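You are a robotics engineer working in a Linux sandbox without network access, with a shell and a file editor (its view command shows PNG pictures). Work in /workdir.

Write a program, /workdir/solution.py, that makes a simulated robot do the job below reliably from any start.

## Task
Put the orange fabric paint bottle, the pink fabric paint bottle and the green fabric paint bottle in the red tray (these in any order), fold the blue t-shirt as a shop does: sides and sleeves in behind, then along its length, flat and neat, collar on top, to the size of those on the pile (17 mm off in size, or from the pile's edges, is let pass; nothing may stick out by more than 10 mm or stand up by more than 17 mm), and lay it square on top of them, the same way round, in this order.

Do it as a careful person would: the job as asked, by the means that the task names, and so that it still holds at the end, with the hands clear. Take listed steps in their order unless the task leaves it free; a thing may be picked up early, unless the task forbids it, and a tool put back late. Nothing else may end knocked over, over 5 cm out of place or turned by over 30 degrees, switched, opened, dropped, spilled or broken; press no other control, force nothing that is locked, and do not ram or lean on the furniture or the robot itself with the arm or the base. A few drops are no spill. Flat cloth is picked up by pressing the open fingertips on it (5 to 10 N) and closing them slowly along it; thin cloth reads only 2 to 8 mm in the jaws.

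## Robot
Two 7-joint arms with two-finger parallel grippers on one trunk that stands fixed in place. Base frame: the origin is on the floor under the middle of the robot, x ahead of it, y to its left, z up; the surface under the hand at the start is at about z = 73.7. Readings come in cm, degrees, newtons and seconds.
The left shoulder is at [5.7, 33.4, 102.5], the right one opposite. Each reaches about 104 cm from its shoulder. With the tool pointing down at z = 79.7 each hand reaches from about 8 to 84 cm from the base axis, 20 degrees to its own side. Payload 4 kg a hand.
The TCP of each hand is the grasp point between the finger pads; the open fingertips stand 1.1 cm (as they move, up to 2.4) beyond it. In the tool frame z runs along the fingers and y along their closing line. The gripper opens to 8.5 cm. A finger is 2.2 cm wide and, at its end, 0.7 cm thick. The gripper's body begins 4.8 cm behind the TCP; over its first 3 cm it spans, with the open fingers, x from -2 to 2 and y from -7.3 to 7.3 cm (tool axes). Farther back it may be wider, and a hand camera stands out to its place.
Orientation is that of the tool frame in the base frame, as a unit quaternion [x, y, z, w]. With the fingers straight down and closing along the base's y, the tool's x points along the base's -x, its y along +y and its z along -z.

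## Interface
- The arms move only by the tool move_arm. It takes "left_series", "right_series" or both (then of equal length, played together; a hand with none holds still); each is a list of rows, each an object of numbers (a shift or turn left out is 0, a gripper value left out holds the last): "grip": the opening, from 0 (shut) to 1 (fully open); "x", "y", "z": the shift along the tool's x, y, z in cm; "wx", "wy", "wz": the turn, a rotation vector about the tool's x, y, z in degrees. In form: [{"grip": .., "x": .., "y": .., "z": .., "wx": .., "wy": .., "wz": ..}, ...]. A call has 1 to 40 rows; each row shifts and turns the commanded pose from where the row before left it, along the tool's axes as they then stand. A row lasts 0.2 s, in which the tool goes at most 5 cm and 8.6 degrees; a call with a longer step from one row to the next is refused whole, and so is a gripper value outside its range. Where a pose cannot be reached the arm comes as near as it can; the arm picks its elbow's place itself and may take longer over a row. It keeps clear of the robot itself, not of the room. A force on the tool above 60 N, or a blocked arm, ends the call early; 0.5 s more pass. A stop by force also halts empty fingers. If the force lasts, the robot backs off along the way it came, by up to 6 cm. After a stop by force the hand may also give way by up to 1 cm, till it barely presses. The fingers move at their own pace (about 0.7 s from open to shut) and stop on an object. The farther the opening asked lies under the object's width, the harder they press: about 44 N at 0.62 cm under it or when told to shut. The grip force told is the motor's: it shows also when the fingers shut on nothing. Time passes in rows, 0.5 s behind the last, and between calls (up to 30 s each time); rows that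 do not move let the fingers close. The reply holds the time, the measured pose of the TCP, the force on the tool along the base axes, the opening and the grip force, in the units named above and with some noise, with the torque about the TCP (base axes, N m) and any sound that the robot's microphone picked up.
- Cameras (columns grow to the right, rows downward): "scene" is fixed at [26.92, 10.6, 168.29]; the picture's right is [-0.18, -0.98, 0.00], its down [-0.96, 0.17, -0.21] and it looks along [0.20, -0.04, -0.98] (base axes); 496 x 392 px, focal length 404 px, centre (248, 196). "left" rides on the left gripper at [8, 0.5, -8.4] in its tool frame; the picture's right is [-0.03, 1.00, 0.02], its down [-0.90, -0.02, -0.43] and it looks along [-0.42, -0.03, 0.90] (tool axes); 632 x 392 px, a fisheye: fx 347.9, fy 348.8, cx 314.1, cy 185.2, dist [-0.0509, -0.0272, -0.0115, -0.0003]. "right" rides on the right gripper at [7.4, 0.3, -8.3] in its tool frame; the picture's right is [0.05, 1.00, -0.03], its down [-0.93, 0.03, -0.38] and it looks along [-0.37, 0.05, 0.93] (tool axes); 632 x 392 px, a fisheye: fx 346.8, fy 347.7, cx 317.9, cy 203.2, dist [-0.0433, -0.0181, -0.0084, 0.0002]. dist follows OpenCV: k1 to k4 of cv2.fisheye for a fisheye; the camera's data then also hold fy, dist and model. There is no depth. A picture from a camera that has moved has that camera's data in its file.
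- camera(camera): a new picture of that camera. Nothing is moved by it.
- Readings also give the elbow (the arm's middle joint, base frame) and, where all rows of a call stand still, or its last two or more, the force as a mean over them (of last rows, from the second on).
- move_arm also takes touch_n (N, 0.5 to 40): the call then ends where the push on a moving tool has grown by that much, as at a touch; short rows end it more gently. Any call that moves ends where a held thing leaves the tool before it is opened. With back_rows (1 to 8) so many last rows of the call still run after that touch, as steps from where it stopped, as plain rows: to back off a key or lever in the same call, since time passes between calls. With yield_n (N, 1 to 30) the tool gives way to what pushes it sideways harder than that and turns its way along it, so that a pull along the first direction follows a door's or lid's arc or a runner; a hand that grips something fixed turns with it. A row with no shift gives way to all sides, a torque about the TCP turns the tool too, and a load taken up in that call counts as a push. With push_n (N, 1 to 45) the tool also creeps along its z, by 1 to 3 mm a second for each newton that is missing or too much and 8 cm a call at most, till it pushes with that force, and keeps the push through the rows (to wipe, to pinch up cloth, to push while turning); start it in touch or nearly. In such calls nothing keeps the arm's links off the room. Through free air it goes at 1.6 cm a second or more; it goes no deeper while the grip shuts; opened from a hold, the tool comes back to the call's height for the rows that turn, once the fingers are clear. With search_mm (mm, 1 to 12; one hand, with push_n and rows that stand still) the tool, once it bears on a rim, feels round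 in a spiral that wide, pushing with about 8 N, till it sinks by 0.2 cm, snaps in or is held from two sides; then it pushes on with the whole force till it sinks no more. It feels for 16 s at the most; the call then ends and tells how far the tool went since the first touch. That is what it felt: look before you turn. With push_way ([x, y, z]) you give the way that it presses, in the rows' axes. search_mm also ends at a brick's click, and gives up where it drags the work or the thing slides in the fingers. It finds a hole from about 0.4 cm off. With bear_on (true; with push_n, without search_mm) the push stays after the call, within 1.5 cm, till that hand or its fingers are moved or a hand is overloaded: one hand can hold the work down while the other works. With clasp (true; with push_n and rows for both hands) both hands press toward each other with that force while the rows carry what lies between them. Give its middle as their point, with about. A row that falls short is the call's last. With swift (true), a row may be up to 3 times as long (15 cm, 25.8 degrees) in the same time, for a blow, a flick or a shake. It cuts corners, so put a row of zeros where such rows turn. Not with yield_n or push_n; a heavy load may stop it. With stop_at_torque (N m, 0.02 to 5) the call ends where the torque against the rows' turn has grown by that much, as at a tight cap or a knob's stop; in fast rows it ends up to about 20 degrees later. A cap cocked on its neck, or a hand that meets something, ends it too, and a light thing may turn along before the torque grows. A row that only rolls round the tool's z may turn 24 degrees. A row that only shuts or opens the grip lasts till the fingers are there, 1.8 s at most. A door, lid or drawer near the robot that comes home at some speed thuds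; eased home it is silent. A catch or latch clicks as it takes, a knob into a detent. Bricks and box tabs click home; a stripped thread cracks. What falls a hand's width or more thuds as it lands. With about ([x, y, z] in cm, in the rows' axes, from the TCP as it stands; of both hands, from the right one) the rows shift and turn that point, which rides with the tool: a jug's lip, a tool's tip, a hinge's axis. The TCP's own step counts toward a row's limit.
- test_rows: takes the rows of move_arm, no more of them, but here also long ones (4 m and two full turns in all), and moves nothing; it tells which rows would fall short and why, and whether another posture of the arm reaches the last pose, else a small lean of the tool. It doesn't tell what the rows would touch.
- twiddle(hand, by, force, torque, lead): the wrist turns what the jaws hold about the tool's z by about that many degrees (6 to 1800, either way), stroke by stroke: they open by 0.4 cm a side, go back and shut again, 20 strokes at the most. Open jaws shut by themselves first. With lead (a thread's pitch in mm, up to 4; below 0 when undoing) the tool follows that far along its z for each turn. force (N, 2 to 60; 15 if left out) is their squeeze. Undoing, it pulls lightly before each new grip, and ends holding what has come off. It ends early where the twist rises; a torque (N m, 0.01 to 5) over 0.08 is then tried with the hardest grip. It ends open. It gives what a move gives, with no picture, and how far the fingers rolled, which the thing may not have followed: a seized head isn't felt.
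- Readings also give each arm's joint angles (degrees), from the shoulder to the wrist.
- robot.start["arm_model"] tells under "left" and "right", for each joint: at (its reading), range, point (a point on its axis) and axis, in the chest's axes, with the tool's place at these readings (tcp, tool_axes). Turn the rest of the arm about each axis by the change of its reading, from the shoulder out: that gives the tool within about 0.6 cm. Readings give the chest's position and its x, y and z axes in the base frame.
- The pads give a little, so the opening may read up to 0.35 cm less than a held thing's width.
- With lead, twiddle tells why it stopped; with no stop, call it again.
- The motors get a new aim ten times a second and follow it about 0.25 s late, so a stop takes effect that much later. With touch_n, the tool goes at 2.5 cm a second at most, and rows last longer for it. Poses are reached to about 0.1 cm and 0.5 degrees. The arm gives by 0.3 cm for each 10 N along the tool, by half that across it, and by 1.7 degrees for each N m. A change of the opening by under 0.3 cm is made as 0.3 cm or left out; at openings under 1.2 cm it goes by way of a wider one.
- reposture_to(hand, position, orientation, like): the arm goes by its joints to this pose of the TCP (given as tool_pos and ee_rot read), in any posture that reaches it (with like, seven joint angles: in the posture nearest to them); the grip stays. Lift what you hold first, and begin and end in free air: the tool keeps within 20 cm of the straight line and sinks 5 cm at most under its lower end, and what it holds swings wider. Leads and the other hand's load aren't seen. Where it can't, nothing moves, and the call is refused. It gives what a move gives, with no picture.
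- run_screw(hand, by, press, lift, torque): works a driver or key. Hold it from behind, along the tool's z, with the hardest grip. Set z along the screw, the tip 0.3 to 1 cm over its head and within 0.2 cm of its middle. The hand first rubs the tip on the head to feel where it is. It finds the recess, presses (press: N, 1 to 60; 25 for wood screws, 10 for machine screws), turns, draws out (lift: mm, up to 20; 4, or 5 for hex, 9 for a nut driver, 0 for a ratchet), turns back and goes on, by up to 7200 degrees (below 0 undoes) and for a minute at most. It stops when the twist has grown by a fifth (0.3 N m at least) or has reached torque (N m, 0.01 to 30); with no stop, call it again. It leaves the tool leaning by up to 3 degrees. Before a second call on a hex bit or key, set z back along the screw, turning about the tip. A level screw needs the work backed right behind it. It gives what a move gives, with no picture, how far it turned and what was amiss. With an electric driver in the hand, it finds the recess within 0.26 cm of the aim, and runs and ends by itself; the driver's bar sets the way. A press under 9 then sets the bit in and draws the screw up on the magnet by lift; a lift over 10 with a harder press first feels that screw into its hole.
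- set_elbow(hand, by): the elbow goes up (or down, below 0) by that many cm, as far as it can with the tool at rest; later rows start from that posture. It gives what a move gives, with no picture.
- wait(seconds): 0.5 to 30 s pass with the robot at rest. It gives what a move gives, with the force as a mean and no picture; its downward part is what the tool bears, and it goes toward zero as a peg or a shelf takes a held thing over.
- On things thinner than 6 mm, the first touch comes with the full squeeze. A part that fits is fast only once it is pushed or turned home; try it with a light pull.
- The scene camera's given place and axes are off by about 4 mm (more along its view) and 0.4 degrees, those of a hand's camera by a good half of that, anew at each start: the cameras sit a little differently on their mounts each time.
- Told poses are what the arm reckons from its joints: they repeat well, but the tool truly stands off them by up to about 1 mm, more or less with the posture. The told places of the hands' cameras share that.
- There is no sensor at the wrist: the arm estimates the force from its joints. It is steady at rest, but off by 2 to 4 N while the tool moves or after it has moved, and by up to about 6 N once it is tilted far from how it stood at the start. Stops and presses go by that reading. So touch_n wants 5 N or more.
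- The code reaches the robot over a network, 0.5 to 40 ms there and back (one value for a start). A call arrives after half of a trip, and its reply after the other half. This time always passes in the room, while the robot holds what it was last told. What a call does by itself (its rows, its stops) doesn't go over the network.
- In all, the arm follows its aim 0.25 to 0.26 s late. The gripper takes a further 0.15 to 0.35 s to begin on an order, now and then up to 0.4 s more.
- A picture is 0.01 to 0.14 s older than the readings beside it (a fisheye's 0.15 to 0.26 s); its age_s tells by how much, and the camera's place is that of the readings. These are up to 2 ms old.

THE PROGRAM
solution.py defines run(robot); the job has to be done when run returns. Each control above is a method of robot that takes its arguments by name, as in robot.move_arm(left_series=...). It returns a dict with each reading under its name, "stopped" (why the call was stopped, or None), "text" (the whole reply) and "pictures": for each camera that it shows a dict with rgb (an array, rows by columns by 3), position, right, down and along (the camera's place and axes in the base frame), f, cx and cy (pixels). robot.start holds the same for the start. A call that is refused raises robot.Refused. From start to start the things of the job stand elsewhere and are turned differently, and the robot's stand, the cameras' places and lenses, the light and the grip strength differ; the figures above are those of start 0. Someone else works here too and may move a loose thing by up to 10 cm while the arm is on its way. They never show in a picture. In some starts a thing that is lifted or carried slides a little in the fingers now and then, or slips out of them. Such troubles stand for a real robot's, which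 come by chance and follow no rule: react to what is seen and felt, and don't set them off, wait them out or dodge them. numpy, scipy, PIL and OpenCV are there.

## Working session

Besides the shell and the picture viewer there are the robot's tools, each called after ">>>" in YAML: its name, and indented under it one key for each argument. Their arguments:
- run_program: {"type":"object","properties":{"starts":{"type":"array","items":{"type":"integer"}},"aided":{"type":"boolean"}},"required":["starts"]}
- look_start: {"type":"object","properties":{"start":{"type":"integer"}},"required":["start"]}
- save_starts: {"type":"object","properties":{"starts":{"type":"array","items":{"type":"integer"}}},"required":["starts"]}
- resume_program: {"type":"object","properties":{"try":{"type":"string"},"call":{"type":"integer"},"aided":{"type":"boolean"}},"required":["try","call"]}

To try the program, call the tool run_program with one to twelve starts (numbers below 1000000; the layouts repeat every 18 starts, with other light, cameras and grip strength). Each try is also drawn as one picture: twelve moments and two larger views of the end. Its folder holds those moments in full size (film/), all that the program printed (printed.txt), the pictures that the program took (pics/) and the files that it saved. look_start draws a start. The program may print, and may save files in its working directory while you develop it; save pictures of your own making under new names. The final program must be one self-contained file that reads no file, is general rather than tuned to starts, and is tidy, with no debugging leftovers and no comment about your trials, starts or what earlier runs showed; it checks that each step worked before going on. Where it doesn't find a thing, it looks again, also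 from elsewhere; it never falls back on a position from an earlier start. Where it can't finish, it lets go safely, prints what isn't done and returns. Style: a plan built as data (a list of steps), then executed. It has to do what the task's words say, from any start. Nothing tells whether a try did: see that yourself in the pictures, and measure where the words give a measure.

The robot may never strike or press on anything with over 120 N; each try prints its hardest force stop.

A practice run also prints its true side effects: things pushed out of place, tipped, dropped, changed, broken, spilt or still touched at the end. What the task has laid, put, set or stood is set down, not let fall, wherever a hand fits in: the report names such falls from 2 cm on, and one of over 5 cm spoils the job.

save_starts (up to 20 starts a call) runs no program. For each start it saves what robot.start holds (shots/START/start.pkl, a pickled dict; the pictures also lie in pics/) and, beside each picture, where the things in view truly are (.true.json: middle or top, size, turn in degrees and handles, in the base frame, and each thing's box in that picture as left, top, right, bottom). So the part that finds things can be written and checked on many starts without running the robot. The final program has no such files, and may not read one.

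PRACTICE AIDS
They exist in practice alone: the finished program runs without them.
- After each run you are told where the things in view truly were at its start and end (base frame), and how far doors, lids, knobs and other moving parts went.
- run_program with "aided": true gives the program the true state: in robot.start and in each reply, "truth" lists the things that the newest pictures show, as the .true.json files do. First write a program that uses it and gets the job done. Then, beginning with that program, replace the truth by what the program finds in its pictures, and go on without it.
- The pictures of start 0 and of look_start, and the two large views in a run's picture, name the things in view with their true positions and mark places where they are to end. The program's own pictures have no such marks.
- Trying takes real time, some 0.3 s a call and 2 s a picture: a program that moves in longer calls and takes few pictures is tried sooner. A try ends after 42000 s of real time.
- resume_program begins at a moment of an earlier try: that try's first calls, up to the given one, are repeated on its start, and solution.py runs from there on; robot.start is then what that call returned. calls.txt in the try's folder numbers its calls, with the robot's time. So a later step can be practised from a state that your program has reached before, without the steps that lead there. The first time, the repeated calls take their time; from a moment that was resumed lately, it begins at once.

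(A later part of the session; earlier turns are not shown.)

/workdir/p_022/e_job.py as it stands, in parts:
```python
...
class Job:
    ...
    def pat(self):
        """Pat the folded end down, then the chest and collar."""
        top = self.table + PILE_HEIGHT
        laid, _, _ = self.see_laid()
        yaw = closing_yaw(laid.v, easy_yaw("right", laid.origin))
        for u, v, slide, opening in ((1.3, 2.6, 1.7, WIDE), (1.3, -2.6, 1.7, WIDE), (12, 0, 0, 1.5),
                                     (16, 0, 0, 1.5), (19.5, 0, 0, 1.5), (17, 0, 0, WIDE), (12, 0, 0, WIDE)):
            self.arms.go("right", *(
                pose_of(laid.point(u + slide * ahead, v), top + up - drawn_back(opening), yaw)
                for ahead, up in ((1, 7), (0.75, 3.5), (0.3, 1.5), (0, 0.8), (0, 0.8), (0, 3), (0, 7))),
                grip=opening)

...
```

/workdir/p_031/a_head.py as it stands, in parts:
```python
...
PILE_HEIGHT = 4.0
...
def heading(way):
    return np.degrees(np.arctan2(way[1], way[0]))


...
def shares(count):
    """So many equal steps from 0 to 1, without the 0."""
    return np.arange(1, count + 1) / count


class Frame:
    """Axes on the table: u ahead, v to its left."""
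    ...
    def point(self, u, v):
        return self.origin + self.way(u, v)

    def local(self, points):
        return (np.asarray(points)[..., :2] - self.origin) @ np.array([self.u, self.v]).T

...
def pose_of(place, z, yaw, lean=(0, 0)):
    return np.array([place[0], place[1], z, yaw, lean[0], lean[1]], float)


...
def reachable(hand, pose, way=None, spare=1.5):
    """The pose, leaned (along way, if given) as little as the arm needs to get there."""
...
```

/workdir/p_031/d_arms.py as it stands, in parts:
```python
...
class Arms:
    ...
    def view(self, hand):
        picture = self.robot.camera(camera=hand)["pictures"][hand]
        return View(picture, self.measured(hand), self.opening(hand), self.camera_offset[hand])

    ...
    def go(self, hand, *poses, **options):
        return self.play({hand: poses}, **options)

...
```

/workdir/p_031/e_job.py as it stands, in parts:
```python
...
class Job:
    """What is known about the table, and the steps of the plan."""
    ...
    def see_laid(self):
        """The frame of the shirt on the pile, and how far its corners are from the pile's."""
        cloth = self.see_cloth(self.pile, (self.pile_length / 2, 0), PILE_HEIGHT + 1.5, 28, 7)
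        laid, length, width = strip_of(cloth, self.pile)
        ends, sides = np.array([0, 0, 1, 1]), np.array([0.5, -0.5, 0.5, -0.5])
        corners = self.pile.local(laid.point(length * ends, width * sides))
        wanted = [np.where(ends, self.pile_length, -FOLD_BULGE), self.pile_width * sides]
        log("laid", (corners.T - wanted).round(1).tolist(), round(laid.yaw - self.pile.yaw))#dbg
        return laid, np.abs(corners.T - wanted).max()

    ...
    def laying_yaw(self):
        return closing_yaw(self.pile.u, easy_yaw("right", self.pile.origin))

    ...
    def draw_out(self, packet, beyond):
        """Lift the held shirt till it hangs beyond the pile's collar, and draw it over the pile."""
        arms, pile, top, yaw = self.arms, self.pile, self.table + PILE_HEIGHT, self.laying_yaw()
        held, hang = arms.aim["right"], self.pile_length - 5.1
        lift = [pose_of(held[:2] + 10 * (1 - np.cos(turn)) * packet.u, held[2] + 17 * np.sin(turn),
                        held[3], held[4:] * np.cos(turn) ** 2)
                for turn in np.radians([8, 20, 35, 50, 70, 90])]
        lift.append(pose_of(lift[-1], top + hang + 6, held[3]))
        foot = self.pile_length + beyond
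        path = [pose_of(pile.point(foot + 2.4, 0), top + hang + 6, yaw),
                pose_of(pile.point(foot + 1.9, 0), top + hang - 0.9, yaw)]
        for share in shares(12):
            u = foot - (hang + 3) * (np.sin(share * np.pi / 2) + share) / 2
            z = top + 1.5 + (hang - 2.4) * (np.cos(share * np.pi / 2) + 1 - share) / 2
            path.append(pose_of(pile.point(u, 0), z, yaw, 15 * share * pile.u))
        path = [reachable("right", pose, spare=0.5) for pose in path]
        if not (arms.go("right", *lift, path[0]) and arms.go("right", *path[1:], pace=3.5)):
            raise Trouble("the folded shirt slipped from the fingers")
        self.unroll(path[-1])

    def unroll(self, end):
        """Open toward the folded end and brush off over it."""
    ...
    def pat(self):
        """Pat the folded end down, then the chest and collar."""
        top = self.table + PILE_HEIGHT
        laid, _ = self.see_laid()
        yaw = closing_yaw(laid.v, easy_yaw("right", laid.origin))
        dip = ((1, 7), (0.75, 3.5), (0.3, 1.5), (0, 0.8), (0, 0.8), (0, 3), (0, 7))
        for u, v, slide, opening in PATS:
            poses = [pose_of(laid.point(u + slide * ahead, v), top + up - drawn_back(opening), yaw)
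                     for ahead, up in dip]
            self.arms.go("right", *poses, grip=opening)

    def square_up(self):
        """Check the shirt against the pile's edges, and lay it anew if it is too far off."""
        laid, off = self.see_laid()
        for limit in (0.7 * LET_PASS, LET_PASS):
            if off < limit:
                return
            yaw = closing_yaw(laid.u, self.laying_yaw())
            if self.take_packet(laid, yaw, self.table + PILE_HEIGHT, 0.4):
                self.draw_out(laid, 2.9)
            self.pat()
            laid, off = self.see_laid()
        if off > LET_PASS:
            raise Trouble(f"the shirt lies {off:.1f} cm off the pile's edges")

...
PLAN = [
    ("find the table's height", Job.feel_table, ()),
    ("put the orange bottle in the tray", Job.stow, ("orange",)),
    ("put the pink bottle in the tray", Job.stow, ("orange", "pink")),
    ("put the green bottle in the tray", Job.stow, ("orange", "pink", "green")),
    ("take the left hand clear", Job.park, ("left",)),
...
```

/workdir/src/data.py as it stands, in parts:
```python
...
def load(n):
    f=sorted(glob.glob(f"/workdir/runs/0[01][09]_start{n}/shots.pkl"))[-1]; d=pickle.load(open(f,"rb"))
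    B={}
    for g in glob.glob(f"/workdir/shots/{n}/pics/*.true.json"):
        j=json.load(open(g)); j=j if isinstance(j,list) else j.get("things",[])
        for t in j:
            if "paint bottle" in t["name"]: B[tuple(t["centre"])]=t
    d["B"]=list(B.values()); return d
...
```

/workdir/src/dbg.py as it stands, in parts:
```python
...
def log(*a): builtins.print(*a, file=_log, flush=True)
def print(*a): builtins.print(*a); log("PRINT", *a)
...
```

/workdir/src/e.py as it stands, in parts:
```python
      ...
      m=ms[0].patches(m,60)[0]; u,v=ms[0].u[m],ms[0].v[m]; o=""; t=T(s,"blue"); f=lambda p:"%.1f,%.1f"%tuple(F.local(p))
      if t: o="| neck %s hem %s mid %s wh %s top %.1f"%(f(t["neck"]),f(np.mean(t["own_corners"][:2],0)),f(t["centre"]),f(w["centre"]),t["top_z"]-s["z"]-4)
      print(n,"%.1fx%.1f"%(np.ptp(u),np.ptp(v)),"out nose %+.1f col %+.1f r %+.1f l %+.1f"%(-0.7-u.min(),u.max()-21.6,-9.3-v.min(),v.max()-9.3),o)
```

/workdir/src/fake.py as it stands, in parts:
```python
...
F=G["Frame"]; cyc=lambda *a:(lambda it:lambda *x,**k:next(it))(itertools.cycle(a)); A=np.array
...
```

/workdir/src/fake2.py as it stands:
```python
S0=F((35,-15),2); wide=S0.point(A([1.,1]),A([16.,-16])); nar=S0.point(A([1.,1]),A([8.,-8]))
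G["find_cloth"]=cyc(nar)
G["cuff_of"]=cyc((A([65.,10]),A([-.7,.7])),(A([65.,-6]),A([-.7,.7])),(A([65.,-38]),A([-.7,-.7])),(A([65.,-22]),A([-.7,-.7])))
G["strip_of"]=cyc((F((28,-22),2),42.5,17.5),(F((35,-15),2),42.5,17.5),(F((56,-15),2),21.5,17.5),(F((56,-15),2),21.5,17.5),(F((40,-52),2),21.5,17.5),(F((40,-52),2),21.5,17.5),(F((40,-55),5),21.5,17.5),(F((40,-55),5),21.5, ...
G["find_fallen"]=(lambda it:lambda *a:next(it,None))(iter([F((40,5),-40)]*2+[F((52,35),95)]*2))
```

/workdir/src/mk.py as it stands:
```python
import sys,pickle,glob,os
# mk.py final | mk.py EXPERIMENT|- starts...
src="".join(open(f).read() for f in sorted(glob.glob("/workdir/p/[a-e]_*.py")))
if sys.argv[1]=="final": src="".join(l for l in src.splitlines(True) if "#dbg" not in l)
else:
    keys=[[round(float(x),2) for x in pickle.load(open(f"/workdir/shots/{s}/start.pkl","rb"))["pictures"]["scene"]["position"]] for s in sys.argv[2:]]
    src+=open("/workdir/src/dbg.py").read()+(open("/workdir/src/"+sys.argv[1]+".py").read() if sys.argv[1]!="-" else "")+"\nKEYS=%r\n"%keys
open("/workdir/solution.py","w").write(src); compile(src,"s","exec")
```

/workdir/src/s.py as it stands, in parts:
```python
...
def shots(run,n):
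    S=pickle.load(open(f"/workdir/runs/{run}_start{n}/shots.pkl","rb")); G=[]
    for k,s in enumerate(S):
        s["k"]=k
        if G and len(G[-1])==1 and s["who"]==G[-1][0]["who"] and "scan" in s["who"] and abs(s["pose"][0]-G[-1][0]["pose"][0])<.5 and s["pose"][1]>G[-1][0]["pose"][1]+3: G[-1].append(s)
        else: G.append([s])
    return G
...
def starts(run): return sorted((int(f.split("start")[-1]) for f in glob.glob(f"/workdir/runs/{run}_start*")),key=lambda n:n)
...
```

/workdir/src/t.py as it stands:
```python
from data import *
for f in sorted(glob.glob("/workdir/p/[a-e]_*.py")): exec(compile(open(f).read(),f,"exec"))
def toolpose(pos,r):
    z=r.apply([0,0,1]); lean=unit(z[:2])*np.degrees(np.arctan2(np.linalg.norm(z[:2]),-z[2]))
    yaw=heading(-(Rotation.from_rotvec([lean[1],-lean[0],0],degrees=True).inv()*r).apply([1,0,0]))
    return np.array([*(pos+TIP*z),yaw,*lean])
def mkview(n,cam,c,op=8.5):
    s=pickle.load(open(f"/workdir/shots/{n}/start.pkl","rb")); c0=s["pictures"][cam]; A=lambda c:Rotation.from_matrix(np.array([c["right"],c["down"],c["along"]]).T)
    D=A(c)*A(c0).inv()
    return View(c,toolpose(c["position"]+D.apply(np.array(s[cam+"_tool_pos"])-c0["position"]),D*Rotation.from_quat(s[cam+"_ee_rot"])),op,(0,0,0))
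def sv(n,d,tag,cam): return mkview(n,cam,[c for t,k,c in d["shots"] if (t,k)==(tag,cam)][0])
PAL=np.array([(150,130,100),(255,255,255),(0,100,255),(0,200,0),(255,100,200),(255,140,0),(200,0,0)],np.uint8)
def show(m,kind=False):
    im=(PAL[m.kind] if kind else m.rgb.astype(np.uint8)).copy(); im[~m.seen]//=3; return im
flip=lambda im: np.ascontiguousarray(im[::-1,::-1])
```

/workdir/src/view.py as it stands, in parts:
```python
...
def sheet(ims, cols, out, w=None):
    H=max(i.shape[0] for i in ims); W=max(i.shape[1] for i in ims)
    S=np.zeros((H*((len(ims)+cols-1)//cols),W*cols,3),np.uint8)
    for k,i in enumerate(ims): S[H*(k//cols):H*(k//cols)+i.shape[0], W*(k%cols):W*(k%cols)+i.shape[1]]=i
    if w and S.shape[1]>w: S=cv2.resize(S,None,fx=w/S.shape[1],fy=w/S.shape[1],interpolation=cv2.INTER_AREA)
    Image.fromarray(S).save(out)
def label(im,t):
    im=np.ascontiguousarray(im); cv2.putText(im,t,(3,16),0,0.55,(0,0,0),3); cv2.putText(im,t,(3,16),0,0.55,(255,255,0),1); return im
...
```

```bash
cd /workdir && cat > src/x5.py <<'E'

def snap(self, tag):
    log("TAG", tag); self.arms.view("right"); SHOTS[-1]["tag"] = tag
def draw_out(self, packet, beyond):
    arms, pile, top, yaw = self.arms, self.pile, self.table + PILE_HEIGHT, self.laying_yaw()
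    held, hang = arms.aim["right"], self.pile_length - 5.1
    snap(self, "pinched")
    lift = [pose_of(held[:2] + 10 * (1 - np.cos(turn)) * packet.u, held[2] + 17 * np.sin(turn), held[3], held[4:] * np.cos(turn) ** 2) for turn in np.radians([8, 20, 35, 50, 70, 90])]
    lift.append(pose_of(lift[-1], top + hang + 6, held[3]))
    foot = self.pile_length + beyond
    def way(turn):
        e = foot - hang - 3; F = Frame(pile.point(e, 0), pile.yaw + turn); F = Frame(F.point(-e, 0), F.yaw); y = yaw + turn
        path = [pose_of(F.point(foot + 2.4, 0), top + hang + 6, y), pose_of(F.point(foot + 1.9, 0), top + hang - 0.9, y)]
        for share in shares(12):
            u = foot - (hang + 3) * (np.sin(share * np.pi / 2) + share) / 2
            z = top + 1.5 + (hang - 2.4) * (np.cos(share * np.pi / 2) + 1 - share) / 2
            path.append(pose_of(F.point(u, 0), z, y, 15 * share * F.u))
        return [reachable("right", pose, spare=0.5) for pose in path]
    path = way(0)
    arms.go("right", *lift, path[0])
    for k in range(10): snap(self, "hang"); time.sleep(0.1)
    arms.go("right", *[path[0]] * 8); snap(self, "hang")
    arms.go("right", *path[1:], path[-1], pace=3.5); snap(self, "laid1")
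    arms.go("right", *path[::-1], pace=3.5); snap(self, "hang2")
    arms.go("right", *path[1:], path[-1], pace=3.5); snap(self, "laid2")
    turn = -heading(pile.local(TRUTH["blue t-shirt"]["neck"]) - (5.4, 0)); log("TURN", turn)
    new = way(turn)
    arms.go("right", *path[::-1], new[0], new[0], pace=3.5); snap(self, "hang3")
    arms.go("right", *new[1:], new[-1], pace=3.5); snap(self, "laid3")
    self.unroll(new[-1])
Job.draw_out = draw_out
PLAN[-1] = ("look", Job.see_laid, ())
E
python3 src/mk.py x5 && python3 src/fake.py 2>&1 | tail -5; cat src/fake.py | head -40
```

```text
Stopped: 'blue t-shirt'. Not done: lay the shirt on the pile; pat the shirt flat; look
ok 276.7000000000001
"""offline smoke test: kinematic robot, pictures rendered from a flat drawing of the table"""
import sys,os; sys.path.insert(0,"/workdir/src")
import numpy as np, pickle, cv2
from scipy.spatial.transform import Rotation as R
class Fake:
    class Refused(Exception): pass
    def __init__(s,n):
        s.start=pickle.load(open(f"/workdir/shots/{n}/start.pkl","rb")); s.s=dict(s.start); s.s["text"]=""
    def move_arm(s,**kw):
        s.s["stopped"]=None
        for h in ("left","right"):
            rows=kw.get(h+"_series")
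            if not rows: continue
            assert len(rows)<=40
            p=np.array(s.s[h+"_tool_pos"],float); r=R.from_quat(s.s[h+"_ee_rot"])
            for w in rows:
                d=np.array([w[k] for k in "xyz"]); t=np.array([w["w"+k] for k in "xyz"]); assert np.linalg.norm(d)<5 and np.linalg.norm(t)<8.6
                p=p+r.apply(d); r=r*R.from_rotvec(t,degrees=True)
                if "grip" in w: s.s[h+"_opening"]=max(w["grip"]*8.5,0.9); s.s[h+"_grasp_force"]=20*(w["grip"]<.4)
                if "touch_n" in kw and p[2]<76.5: s.s["stopped"]="touch"; break
            s.s[h+"_force"]=[0,0,kw.get("push_n",0)]; s.s[h+"_tool_pos"]=p.tolist(); s.s[h+"_ee_rot"]=r.as_quat().tolist()
        s.s["time"]+=.5+.2*len(kw.get("left_series") or kw["right_series"])
        return dict(s.s)
    def reposture_to(s,hand,position,orientation,like): s.s[hand+"_tool_pos"]=position; s.s[hand+"_ee_rot"]=orientation; return dict(s.s)
    def wait(s,seconds): return dict(s.s)
    def camera(s,camera): return dict(pictures=s.s["pictures"])
os.makedirs("/tmp/f",exist_ok=True); os.chdir("/tmp/f")
G={"__name__":"sol"}; exec(compile(open("/workdir/solution.py").read(),"/workdir/solution.py","exec"),G)
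import itertools
F=G["Frame"]; cyc=lambda *a:(lambda it:lambda *x,**k:next(it))(itertools.cycle(a)); A=np.array
G["find_shirt"]=cyc((F((35,-15),2),1.0)); G["find_tray"]=cyc((F((52,13),1),A([14.,12]))); G["find_print"]=cyc(F((50,-55),5)); G["find_pile"]=cyc((F((40,-55),5),20.6,17.8))
G["find_flap"]=cyc((A([35.,-31]),A([-.6,-.8]),10.),None)
B={"orange":A([40.,22]),"pink":A([38.,10]),"green":A([46.,4])}; cur=[0]
def fb(v,t,c,*a):
    if a: cur[0]=c
    return [B[c]]
G["find_bottles"]=fb
lb=G["Job"].leave_bottle
def leave(self): B[cur[0]]=self.arms.aim["left"][:2].copy(); lb(self)
G["Job"].leave_bottle=leave
```

>>> run_program:
  starts: [3006,3010,3012,3014,3018,1032,3019,3008]
  aided: true

```text
start 3006: the program ran to its end; ended at 477 s after 264 calls; force stops 0; side effects: none; picture: runs/033_start3006/film.png
truly, at the start (base frame, cm): fabric paint bottle middle [41.4, 22.6, 78.2], turned -169.0 degrees; red tray top [56.2, 20.8, 74.1], turned -84.0 degrees; fabric paint bottle middle [39.6, 10.8, 78.2], turned -84.0 degrees; fabric paint bottle middle [45.0, 16.5, 78.2], turned -98.0 degrees; blue t-shirt middle [63.0, -8.2, 74.0], its own corners (two of the hem, then the upper outer ends) [[42.3, -28.0, 73.9], [38.8, 5.0, 73.9], [72.4, 17.1, 73.9], [66.5, -17.3, 76.2]], the middle of its top edge [83.5, -7.1, 73.9], 97% lying open; bottle tray middle [56.2, 20.8, 74.8], turned -84.0 degrees
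truly, at the end (base frame, cm): fabric paint bottle middle [59.4, 24.1, 78.7], turned 148.0 degrees; red tray top [56.2, 20.8, 74.1], turned -84.0 degrees; fabric paint bottle middle [51.2, 23.6, 78.6], turned -103.0 degrees; fabric paint bottle middle [55.5, 17.8, 78.7], turned -57.0 degrees; blue t-shirt middle [69.1, -51.5, 78.6], its own corners (two of the hem, then the upper outer ends) [[78.5, -48.0, 78.2], [79.3, -53.1, 78.2], [71.4, -45.3, 79.2], [73.1, -56.7, 78.4]], the middle of its top edge [80.8, -49.9, 77.9], 27% lying open; folded white t-shirt middle [70.7, -51.3, 76.4]; folded yellow t-shirt middle [71.3, -50.6, 74.6]; bottle tray middle [56.2, 20.8, 74.8], turned -84.0 degrees

start 3010: the program ran to its end; ended at 427 s after 232 calls; force stops 0; side effects: none; picture: runs/033_start3010/film.png
truly, at the start (base frame, cm): fabric paint bottle middle [44.1, 15.2, 77.7], turned -112.0 degrees; red tray top [60.2, 7.0, 73.5], turned -96.0 degrees; fabric paint bottle middle [52.4, -3.3, 77.7], turned -102.0 degrees; fabric paint bottle middle [42.6, -2.0, 77.7], turned -106.0 degrees; blue t-shirt middle [61.2, -23.8, 73.3], its own corners (two of the hem, then the upper outer ends) [[36.4, -38.0, 73.3], [39.8, -4.9, 73.4], [75.2, 0.1, 73.4], [70.0, -50.1, 73.4]], the middle of its top edge [81.3, -25.9, 73.3], 100% lying open; bottle tray middle [60.2, 7.0, 74.2], turned -96.0 degrees; folded white t-shirt middle [60.6, -62.1, 76.1]; folded yellow t-shirt middle [61.2, -61.4, 74.1]
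truly, at the end (base frame, cm): fabric paint bottle middle [64.5, 9.4, 78.1], turned -140.0 degrees; red tray top [60.2, 6.9, 73.5], turned -96.0 degrees; fabric paint bottle middle [56.3, 10.2, 78.1], turned -125.0 degrees; fabric paint bottle middle [58.9, 3.9, 78.1], turned -48.0 degrees; blue t-shirt middle [58.7, -62.2, 78.0], its own corners (two of the hem, then the upper outer ends) [[70.1, -60.3, 78.2], [68.1, -64.0, 78.4], [61.8, -56.3, 78.7], [60.5, -68.5, 77.8]], the middle of its top edge [70.4, -62.4, 78.1], 27% lying open; folded white t-shirt middle [60.5, -62.1, 75.8]; folded yellow t-shirt middle [61.2, -61.4, 74.0]

start 3012: the program ran to its end; ended at 429 s after 243 calls; force stops 0; side effects: none; picture: runs/033_start3012/film.png
truly, at the start (base frame, cm): fabric paint bottle middle [40.8, 11.1, 78.2], turned -100.0 degrees; red tray top [58.1, 14.6, 73.5], turned -86.0 degrees; fabric paint bottle middle [39.3, 18.7, 78.2], turned -38.0 degrees; fabric paint bottle middle [49.4, 3.1, 78.2], turned -73.0 degrees; blue t-shirt middle [64.9, -15.1, 73.5], its own corners (two of the hem, then the upper outer ends) [[54.7, -18.4, 74.7], [40.2, -0.8, 73.3], [74.1, 10.6, 73.4], [77.9, -39.8, 73.4]], the middle of its top edge [84.8, -13.9, 73.3], 99% lying open; bottle tray middle [58.1, 14.6, 74.2], turned -86.0 degrees; ribbon reel middle [87.5, 45.7, 74.3], turned -111.0 degrees
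truly, at the end (base frame, cm): fabric paint bottle middle [61.3, 18.2, 78.6], turned -131.0 degrees; red tray top [58.1, 14.6, 73.5], turned -86.0 degrees; fabric paint bottle middle [54.1, 17.8, 78.6], turned -64.0 degrees; fabric paint bottle middle [57.0, 11.6, 78.6], turned -27.0 degrees; blue t-shirt middle [62.6, -61.4, 78.0], its own corners (two of the hem, then the upper outer ends) [[62.5, -50.6, 77.8], [70.5, -54.4, 77.5], [59.9, -56.3, 78.3], [68.6, -60.8, 77.8]], the middle of its top edge [67.2, -50.6, 78.3], 27% lying open; folded white t-shirt middle [63.2, -60.5, 75.9]; folded yellow t-shirt middle [62.9, -59.6, 74.0]; bottle tray middle [58.1, 14.6, 74.2], turned -86.0 degrees

start 3014: the program ran to its end; ended at 431 s after 235 calls; force stops 0; side effects: none; picture: runs/033_start3014/film.png
truly, at the start (base frame, cm): fabric paint bottle middle [37.3, 18.8, 79.7], turned 65.0 degrees; red tray top [53.9, 11.2, 75.3], turned -93.0 degrees; fabric paint bottle middle [34.0, 8.5, 79.7], turned -102.0 degrees; fabric paint bottle middle [41.4, 2.8, 79.7], turned -81.0 degrees; blue t-shirt middle [56.4, -19.4, 75.2], its own corners (two of the hem, then the upper outer ends) [[32.3, -34.8, 75.1], [34.1, -1.6, 75.2], [69.2, 5.1, 75.3], [66.5, -45.3, 75.3]], the middle of its top edge [76.6, -20.5, 75.1], 100% lying open; bottle tray middle [53.9, 11.2, 76.0], turned -93.0 degrees; ribbon reel middle [87.2, 37.8, 76.1], turned -115.0 degrees
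truly, at the end (base frame, cm): fabric paint bottle middle [57.9, 14.4, 80.1], turned 37.0 degrees; red tray top [53.9, 11.2, 75.3], turned -93.0 degrees; fabric paint bottle middle [50.5, 15.2, 80.1], turned -117.0 degrees; fabric paint bottle middle [53.2, 8.1, 80.1], turned -45.0 degrees; blue t-shirt middle [39.6, -51.6, 79.8], its own corners (two of the hem, then the upper outer ends) [[50.0, -48.5, 79.4], [49.2, -55.7, 79.5], [43.3, -46.0, 80.2], [41.6, -58.4, 79.7]], the middle of its top edge [51.6, -52.5, 79.4], 28% lying open; folded white t-shirt middle [41.9, -52.0, 77.8]; folded yellow t-shirt middle [42.6, -51.4, 75.9]

start 3018: the program ran to its end; ended at 464 s after 250 calls; force stops 0; side effects: none; picture: runs/033_start3018/film.png
truly, at the start (base frame, cm): 
truly, at the end (base frame, cm): fabric paint bottle middle [49.5, 19.3, 79.5], turned -16.0 degrees; red tray top [44.4, 17.1, 74.8], turned -92.0 degrees; fabric paint bottle middle [40.0, 19.8, 79.5], turned -127.0 degrees; fabric paint bottle middle [43.8, 14.4, 79.5], turned -125.0 degrees; blue t-shirt middle [50.0, -55.3, 79.3], its own corners (two of the hem, then the upper outer ends) [[60.1, -58.6, 79.2], [55.8, -63.1, 79.0], [56.5, -52.4, 79.6], [48.5, -62.0, 79.2]], the middle of its top edge [59.9, -61.7, 78.6], 27% lying open; folded white t-shirt middle [51.7, -56.3, 77.1]; folded yellow t-shirt middle [52.6, -56.1, 75.3]; bottle tray middle [44.4, 17.1, 75.4], turned -92.0 degrees; ribbon reel middle [76.7, 46.0, 75.4], turned 61.0 degrees

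start 1032: the program ran to its end; ended at 422 s after 240 calls; force stops 0; side effects: none; picture: runs/033_start1032/film.png
truly, at the start (base frame, cm): fabric paint bottle middle [40.8, 11.1, 78.2], turned -100.0 degrees; red tray top [58.1, 14.6, 73.5], turned -86.0 degrees; fabric paint bottle middle [39.3, 18.7, 78.2], turned -38.0 degrees; fabric paint bottle middle [49.4, 3.1, 78.2], turned -73.0 degrees; blue t-shirt middle [64.9, -15.1, 73.5], its own corners (two of the hem, then the upper outer ends) [[54.7, -18.4, 74.7], [40.2, -0.8, 73.3], [74.1, 10.6, 73.4], [77.9, -39.8, 73.4]], the middle of its top edge [84.8, -13.9, 73.3], 99% lying open; bottle tray middle [58.1, 14.6, 74.2], turned -86.0 degrees
truly, at the end (base frame, cm): fabric paint bottle middle [61.7, 18.0, 78.6], turned -131.0 degrees; red tray top [58.1, 14.6, 73.5], turned -86.0 degrees; fabric paint bottle middle [54.1, 17.4, 78.6], turned -64.0 degrees; fabric paint bottle middle [57.6, 11.6, 78.6], turned -22.0 degrees; blue t-shirt middle [62.2, -61.7, 78.1], its own corners (two of the hem, then the upper outer ends) [[63.8, -51.0, 77.9], [71.1, -54.1, 77.8], [58.9, -56.4, 78.3], [68.2, -61.9, 77.9]], the middle of its top edge [67.0, -51.5, 77.6], 27% lying open; folded white t-shirt middle [63.2, -60.5, 75.9]; folded yellow t-shirt middle [62.9, -59.6, 74.0]; bottle tray middle [58.1, 14.6, 74.2], turned -86.0 degrees

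start 3019: the program ran to its end; ended at 442 s after 241 calls; force stops 0; side effects: none; picture: runs/033_start3019/film.png
truly, at the start (base frame, cm): fabric paint bottle middle [51.4, 24.4, 78.3], turned -145.0 degrees; red tray top [59.2, 12.1, 74.2], turned -88.0 degrees; fabric paint bottle middle [40.8, 10.4, 78.3], turned -14.0 degrees; fabric paint bottle middle [56.2, 1.2, 78.3], turned -83.0 degrees; blue t-shirt middle [65.1, -17.8, 74.1], its own corners (two of the hem, then the upper outer ends) [[60.5, -21.5, 75.8], [40.6, -2.9, 74.2], [74.9, 7.3, 74.0], [76.7, -43.0, 74.0]], the middle of its top edge [84.6, -17.5, 73.9], 94% lying open; bottle tray middle [59.2, 12.1, 74.9], turned -88.0 degrees
truly, at the end (base frame, cm): fabric paint bottle middle [63.0, 14.6, 78.7], turned -177.0 degrees; red tray top [59.2, 12.1, 74.2], turned -88.0 degrees; fabric paint bottle middle [54.2, 14.7, 78.7], turned -38.0 degrees; fabric paint bottle middle [58.1, 9.8, 78.7], turned -123.0 degrees; blue t-shirt middle [57.4, -62.8, 78.5], its own corners (two of the hem, then the upper outer ends) [[68.1, -63.4, 79.1], [67.5, -65.5, 79.2], [61.3, -57.2, 79.0], [58.2, -69.2, 78.4]], the middle of its top edge [68.4, -65.5, 79.5], 26% lying open; folded white t-shirt middle [59.6, -63.1, 76.5]; folded yellow t-shirt middle [60.4, -62.6, 74.7]

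start 3008: the program ran to its end; ended at 457 s after 245 calls; force stops 0; side effects: none; picture: runs/033_start3008/film.png
truly, at the start (base frame, cm): fabric paint bottle middle [32.5, 13.3, 80.2], turned -84.0 degrees; red tray top [48.7, 8.0, 75.4], turned -97.0 degrees; fabric paint bottle middle [33.6, 8.5, 80.2], turned -105.0 degrees; fabric paint bottle middle [41.4, -1.3, 80.2], turned -93.0 degrees; blue t-shirt middle [49.2, -22.8, 75.2], its own corners (two of the hem, then the upper outer ends) [[24.7, -36.8, 75.1], [28.2, -3.7, 75.2], [63.8, 0.8, 75.2], [57.6, -48.7, 75.6]], the middle of its top edge [68.9, -25.4, 75.1], 100% lying open; bottle tray middle [48.7, 8.0, 76.0], turned -97.0 degrees; ribbon reel middle [84.8, 33.0, 76.1], turned -79.0 degrees
truly, at the end (base frame, cm): fabric paint bottle middle [53.3, 10.8, 80.6], turned -138.0 degrees; red tray top [48.7, 8.0, 75.4], turned -97.0 degrees; fabric paint bottle middle [45.1, 12.0, 80.6], turned -127.0 degrees; fabric paint bottle middle [47.8, 5.5, 80.6], turned -48.0 degrees; blue t-shirt middle [47.8, -64.7, 79.8], its own corners (two of the hem, then the upper outer ends) [[52.5, -75.2, 80.5], [45.8, -76.6, 80.2], [53.6, -66.5, 80.2], [42.5, -67.3, 79.7]], the middle of its top edge [49.8, -75.5, 80.3], 28% lying open
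```

```bash
cd /workdir && python3 src/mk.py final && cd src && cat > q2.py <<'E'
from s import *
def T(s,name): return next((t for t in s["truth"] or [] if name in t["name"]),None)
run=sys.argv[1]; ims=[]
for n in starts(run):
    S=pickle.load(open(f"/workdir/runs/{run}_start{n}/shots.pkl","rb")); o=""; last=None
    for s in S+[{**S[-1],"tag":"end"}]:
        if "tag" not in s or s["tag"]=="pinched": continue
        t=T(s,"blue"); F=Frame(*s["pile"]); hv=F.local(s["pose"])[1] if s["tag"].startswith("hang") else 0
        if s["tag"]!=last: o+=" | "+s["tag"]
        last=s["tag"]
        if not t: o+=" -"; continue
        o+=" %.1f"%(F.local(t["neck"])[1]-hv)
        if not last.startswith("hang"): o+="/%.1f u%.1f"%(F.local(t["centre"])[1],F.local(t["neck"])[0])
        if last=="laid1": ims.append(label(cv2.imdecode(s["pic"]["rgb"],1),str(n)))
    print(n,o)
sheet(ims,4,"/workdir/v/a.png",1600)
E
python3 q2.py 033; grep -H "^laid" ../runs/033_*/log.txt | sed 's/.*start//'
```

```text
1032  | hang -0.4 -0.3 -0.5 -0.2 -0.3 -0.4 -0.3 -0.4 -0.3 -0.3 -0.4 | laid1 0.1/-0.1 u20.3 | hang2 -0.8 | laid2 -0.8/-0.2 u20.0 | hang3 -0.7 | laid3 0.8/0.1 u20.4 | end 0.5/0.1 u20.9
3006  | hang -2.6 -2.4 -2.7 -2.6 -2.7 -2.6 -2.6 -2.7 -2.6 -2.6 -2.6 | laid1 0.2/0.1 u20.4 | hang2 -2.1 | laid2 0.6/0.2 u20.7 | hang3 -2.3 | laid3 0.1/-0.0 u20.7 | end 0.2/-0.0 u20.8
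3008  | hang 0.6 0.1 0.4 0.2 0.2 0.3 0.2 0.3 0.3 0.2 0.3 | laid1 -0.0/-0.1 u20.0 | hang2 0.7 | laid2 -0.0/-0.1 u20.0 | hang3 0.7 | laid3 -0.1/-0.2 u20.0 | end 0.2/-0.2 u19.3
3010  | hang -0.2 -0.4 -0.3 -0.4 -0.3 -0.4 -0.3 -0.3 -0.3 -0.3 -0.3 | laid1 1.7/0.3 u20.5 | hang2 -0.4 | laid2 1.6/0.2 u20.4 | hang3 -0.7 | laid3 -0.1/-0.3 u20.7 | end -0.6/-0.1 u20.9
3012  | hang -0.4 -0.3 0.1 -0.5 -0.2 -0.3 -0.0 -0.3 -0.4 -0.3 -0.3 | laid1 -1.2/0.1 u21.3 | hang2 -1.2 | laid2 -0.7/0.0 u21.2 | hang3 -1.0 | laid3 1.2/0.3 u21.4 | end 0.7/-0.0 u21.6
3014  | hang 0.4 0.2 0.2 0.2 0.2 0.1 0.2 0.2 0.2 0.2 0.2 | laid1 0.1/0.1 u20.8 | hang2 0.1 | laid2 0.4/0.1 u21.0 | hang3 0.1 | laid3 -0.2/-0.0 u20.9 | end -0.0/0.1 u20.8
3018  | hang -1.2 -1.3 -1.4 -1.2 -1.4 -1.3 -1.3 -1.3 -1.4 -1.3 -1.3 | laid1 0.2/-0.1 u20.9 | hang2 -0.6 | laid2 -0.1/-0.2 u21.0 | hang3 -0.5 | laid3 -0.0/-0.1 u21.1 | end -0.2/-0.2 u20.8
3019  | hang -2.0 -2.1 -2.1 -2.0 -2.1 -2.1 -2.1 -2.1 -2.1 -2.1 -2.1 | laid1 -0.1/0.1 u20.1 | hang2 -1.3 | laid2 -0.1/0.1 u20.2 | hang3 -1.6 | laid3 -0.0/0.1 u20.2 | end -0.4/-0.1 u19.9
1032/log.txt:laid [[0.8, 0.6, 0.5, 0.3], [0.4, 0.2, 0.2, 0.0]] -1
1032/log.txt:laid [[-0.1, -0.3, -0.0, -0.2], [0.4, 0.1, 0.2, -0.1]] -1
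3006/log.txt:laid [[0.6, 0.9, 0.2, 0.5], [-0.6, -0.2, -0.2, 0.2]] 1
3006/log.txt:laid [[-0.2, 0.1, 0.1, 0.4], [-0.2, -0.3, 0.2, 0.1]] 1
3008/log.txt:laid [[0.1, -0.1, -0.5, -0.7], [0.3, -0.2, 0.1, -0.4]] -1
3008/log.txt:laid [[-1.1, -1.0, -1.3, -1.3], [0.2, -0.3, 0.3, -0.2]] 0
3010/log.txt:laid [[0.8, 0.2, 0.7, 0.2], [-0.3, 0.1, -0.9, -0.5]] -2
3010/log.txt:laid [[0.1, -1.1, 0.6, -0.6], [0.1, 0.6, -1.3, -0.9]] -4
3012/log.txt:laid [[0.2, 1.3, 0.7, 1.8], [-0.6, 0.0, 0.7, 1.4]] 4
3012/log.txt:laid [[-0.0, 0.4, 0.6, 1.1], [-0.4, -0.1, 0.2, 0.5]] 1
3014/log.txt:laid [[0.2, 0.0, 0.3, 0.1], [0.1, 0.0, -0.1, -0.2]] -1
3014/log.txt:laid [[-0.7, -1.1, -0.0, -0.4], [0.3, 0.1, -0.1, -0.4]] -1
3018/log.txt:laid [[0.9, 0.5, 0.5, 0.1], [-0.0, 0.2, -0.6, -0.3]] -1
3018/log.txt:laid [[-0.0, -0.9, 0.3, -0.5], [0.2, 0.2, -0.8, -0.8]] -3
3019/log.txt:laid [[0.6, 0.8, 0.0, 0.3], [-0.6, -0.2, -0.3, 0.1]] 1
3019/log.txt:laid [[-0.5, -0.6, -0.4, -0.5], [-0.3, -0.2, -0.4, -0.3]] 0
```

View /workdir/v/a.png

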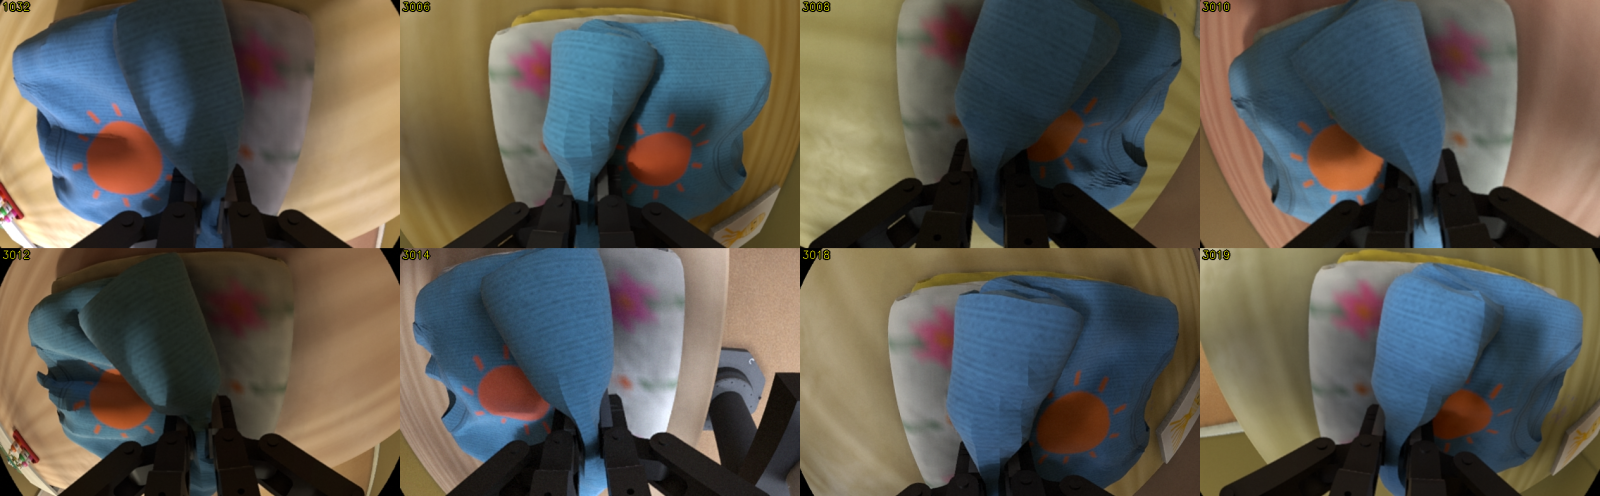

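```bash
cd /workdir/src && cat > q3.py <<'E'
from s import *
def T(s,name): return next((t for t in s["truth"] or [] if name in t["name"]),None)
run=sys.argv[1]
for n in starts(run):
    S=[s for s in pickle.load(open(f"/workdir/runs/{run}_start{n}/shots.pkl","rb")) if s.get("tag")]; F=Frame(*S[0]["pile"]); H=[s for s in S if s["tag"]=="hang"]
    loc=lambda s,p:F.local(p)-F.local(s["pose"])
    print(n,"lean u,v",np.round(np.array([F.u,F.v])@H[0]["pose"][4:]),"open",H[0]["op"],"drop %.1f"%(H[-1]["pose"][2]-T(H[-1],"blue")["neck"][2]),"u:"," ".join("%.1f"%loc(s,T(s,"blue")["neck"])[0] for s in H),"twist:"," ".join("%.0f"%((heading(np.subtract(*F.local(T(s,"blue")["own_corners"][2:]))))%180-90) for s in H))
E
python3 q3.py 033; grep -A3 "TAG pinched" ../runs/033_start3010/log.txt | cut -c1-170;  grep "draw_out r " ../runs/033_start3010/log.txt | cut -c1-170
```

```text
1032 lean u,v [ 0. -1.] open 0.81 drop 15.9 u: 1.9 2.9 3.3 2.2 1.8 2.8 3.2 2.5 2.0 2.4 2.5 twist: -2 -2 -3 -3 -3 -3 -3 -3 -3 -4 -3
3006 lean u,v [26. -8.] open 0.75 drop 14.1 u: 7.0 7.2 7.5 7.3 7.3 7.5 7.3 7.3 7.4 7.4 7.4 twist: -26 -18 -21 -23 -21 -21 -22 -22 -22 -22 -21
3008 lean u,v [3. 2.] open 0.96 drop 14.5 u: 3.5 5.6 5.5 4.3 3.8 4.7 5.4 4.6 4.1 4.8 4.8 twist: -13 -12 -9 -10 -13 -12 -10 -11 -12 -12 -11
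3010 lean u,v [16. -7.] open 0.76 drop 15.6 u: 4.9 4.9 4.7 4.7 5.0 4.8 4.7 4.9 4.9 4.9 4.9 twist: -1 -1 -1 -2 -1 -1 -1 -2 -1 -1 -1
3012 lean u,v [ 0. -1.] open 0.8 drop 16.3 u: -0.0 1.9 2.0 0.3 0.2 1.7 1.7 0.5 0.7 1.5 1.1 twist: -14 -12 -13 -14 -14 -13 -13 -13 -14 -13 -13
3014 lean u,v [0. 0.] open 0.84 drop 15.8 u: 4.2 4.2 4.0 3.9 4.1 4.0 4.0 4.0 4.1 4.0 4.0 twist: -8 -10 -8 -10 -9 -9 -9 -9 -9 -9 -10
3018 lean u,v [4. 0.] open 0.88 drop 15.3 u: 5.8 4.6 5.4 5.8 4.9 5.2 5.8 5.3 5.1 5.5 5.3 twist: -10 -17 -11 -11 -15 -13 -12 -13 -13 -13 -13
3019 lean u,v [19. -4.] open 0.96 drop 14.6 u: 4.1 4.2 4.2 4.1 4.2 4.2 4.2 4.2 4.2 4.2 4.2 twist: -9 -8 -8 -8 -8 -8 -9 -8 -8 -8 -8
TAG pinched
SHOT 44 lay_on_pile/draw_out/snap right [[43.5, -0.2, 0.5], [42.8, 2.2, 1.4], [35.1, -5.8, 0.5], [34.7, 5.7, 1.0]] neck [43.0, 0.2, 0.1] mid 1.2 top 4.8
 t 361.1 lay_on_pile/draw_out r 30 [  76.   -61.6   98.7 -268.5   16.    -6.5] F [0.0, -1.1, -3.0] open 0.76 30.6 [-20  55  10  28  -9  80 -64]
TAG hang
 t 361.1 lay_on_pile/draw_out r 30 [  76.   -61.6   98.7 -268.5   16.    -6.5] F [0.0, -1.1, -3.0] open 0.76 30.6 [-20  55  10  28  -9  80 -64]
 t 364.6 lay_on_pile/draw_out r 8 [  76.   -61.6   98.6 -268.2   16.    -6.4] F [0.1, -1.3, -2.4] open 0.76 31.2 [-20  55  10  28  -9  80 -64]
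 t 368.3 lay_on_pile/draw_out r 16 [  55.   -62.2   78.6 -268.5   14.9    0.1] F [0.0, -2.1, 0.2] open 0.76 31.1 [-37  42  -1  94 -15  32 -41]
 t 372.3 lay_on_pile/draw_out r 16 [  76.   -61.6   98.7 -268.4   16.2   -6.5] F [1.3, -1.5, -0.2] open 0.73 31.0 [-20  55   9  28  -9  80 -64]
 t 376.1 lay_on_pile/draw_out r 16 [  54.9  -62.2   78.5 -268.5   15.     0.1] F [1.8, 0.2, -0.2] open 0.76 30.8 [-36  42   0  95 -16  32 -39]
 t 380.3 lay_on_pile/draw_out r 18 [  76.   -63.8   98.8 -274.4   17.1   -7.4] F [1.0, -0.9, -2.5] open 0.73 31.2 [-21  55  11  28 -10  79 -68]
 t 384.0 lay_on_pile/draw_out r 16 [  55.   -62.1   78.5 -274.5   15.2   -1.2] F [1.9, -0.2, -0.5] open 0.73 31.4 [-35  42   1  96 -16  31 -46]
```

```bash
cd /workdir && python3 - <<'E'
f="p/e_job.py"; s=open(f).read()
def sub(a,b,n=1):
    global s
    assert s.count(a)==n,(a,s.count(a)); s=s.replace(a,b)
sub('''        """The frame of the shirt on the pile, and how far its corners are from the pile's."""''',
    '''        """The laid shirt's frame and length, and how far its corners are from the pile's."""''')
sub("return laid, np.abs(corners.T - wanted).max()","return laid, length, np.abs(corners.T - wanted).max()")
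sub("laid, _ = self.see_laid()","laid, _, _ = self.see_laid()")
sub("laid, off = self.see_laid()","laid, length, off = self.see_laid()",2)
sub("self.draw_out(laid, 2.9)","self.draw_out(laid, 3.4 + (self.pile_length - length) / 2)")
sub('''        if not (arms.go("right", *lift, path[0]) and arms.go("right", *path[1:], pace=3.5)):''',
'''        rest = [path[0]] * 16  # for the shirt to stop swinging
        if not (arms.go("right", *lift, *rest) and arms.go("right", *path[1:], pace=3.5)):''')
open(f,"w").write(s)
E
python3 src/mk.py final && python3 src/fake.py | tail -3 && diff p_031/solution_final_v1.py solution.py; awk 'length>100' solution.py
```

```text
ok 
656c656
<         """The frame of the shirt on the pile, and how far its corners are from the pile's."""
---
>         """The laid shirt's frame and length, and how far its corners are from the pile's."""
662c662
<         return laid, np.abs(corners.T - wanted).max()
---
>         return laid, length, np.abs(corners.T - wanted).max()
1071c1071,1072
<         if not (arms.go("right", *lift, path[0]) and arms.go("right", *path[1:], pace=3.5)):
---
>         rest = [path[0]] * 16  # for the shirt to stop swinging
>         if not (arms.go("right", *lift, *rest) and arms.go("right", *path[1:], pace=3.5)):
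1088c1089
<         laid, _ = self.see_laid()
---
>         laid, _, _ = self.see_laid()
1098c1099
<         laid, off = self.see_laid()
---
>         laid, length, off = self.see_laid()
1104c1105
<                 self.draw_out(laid, 2.9)
---
>                 self.draw_out(laid, 3.4 + (self.pile_length - length) / 2)
1106c1107
<             laid, off = self.see_laid()
---
>             laid, length, off = self.see_laid()
```

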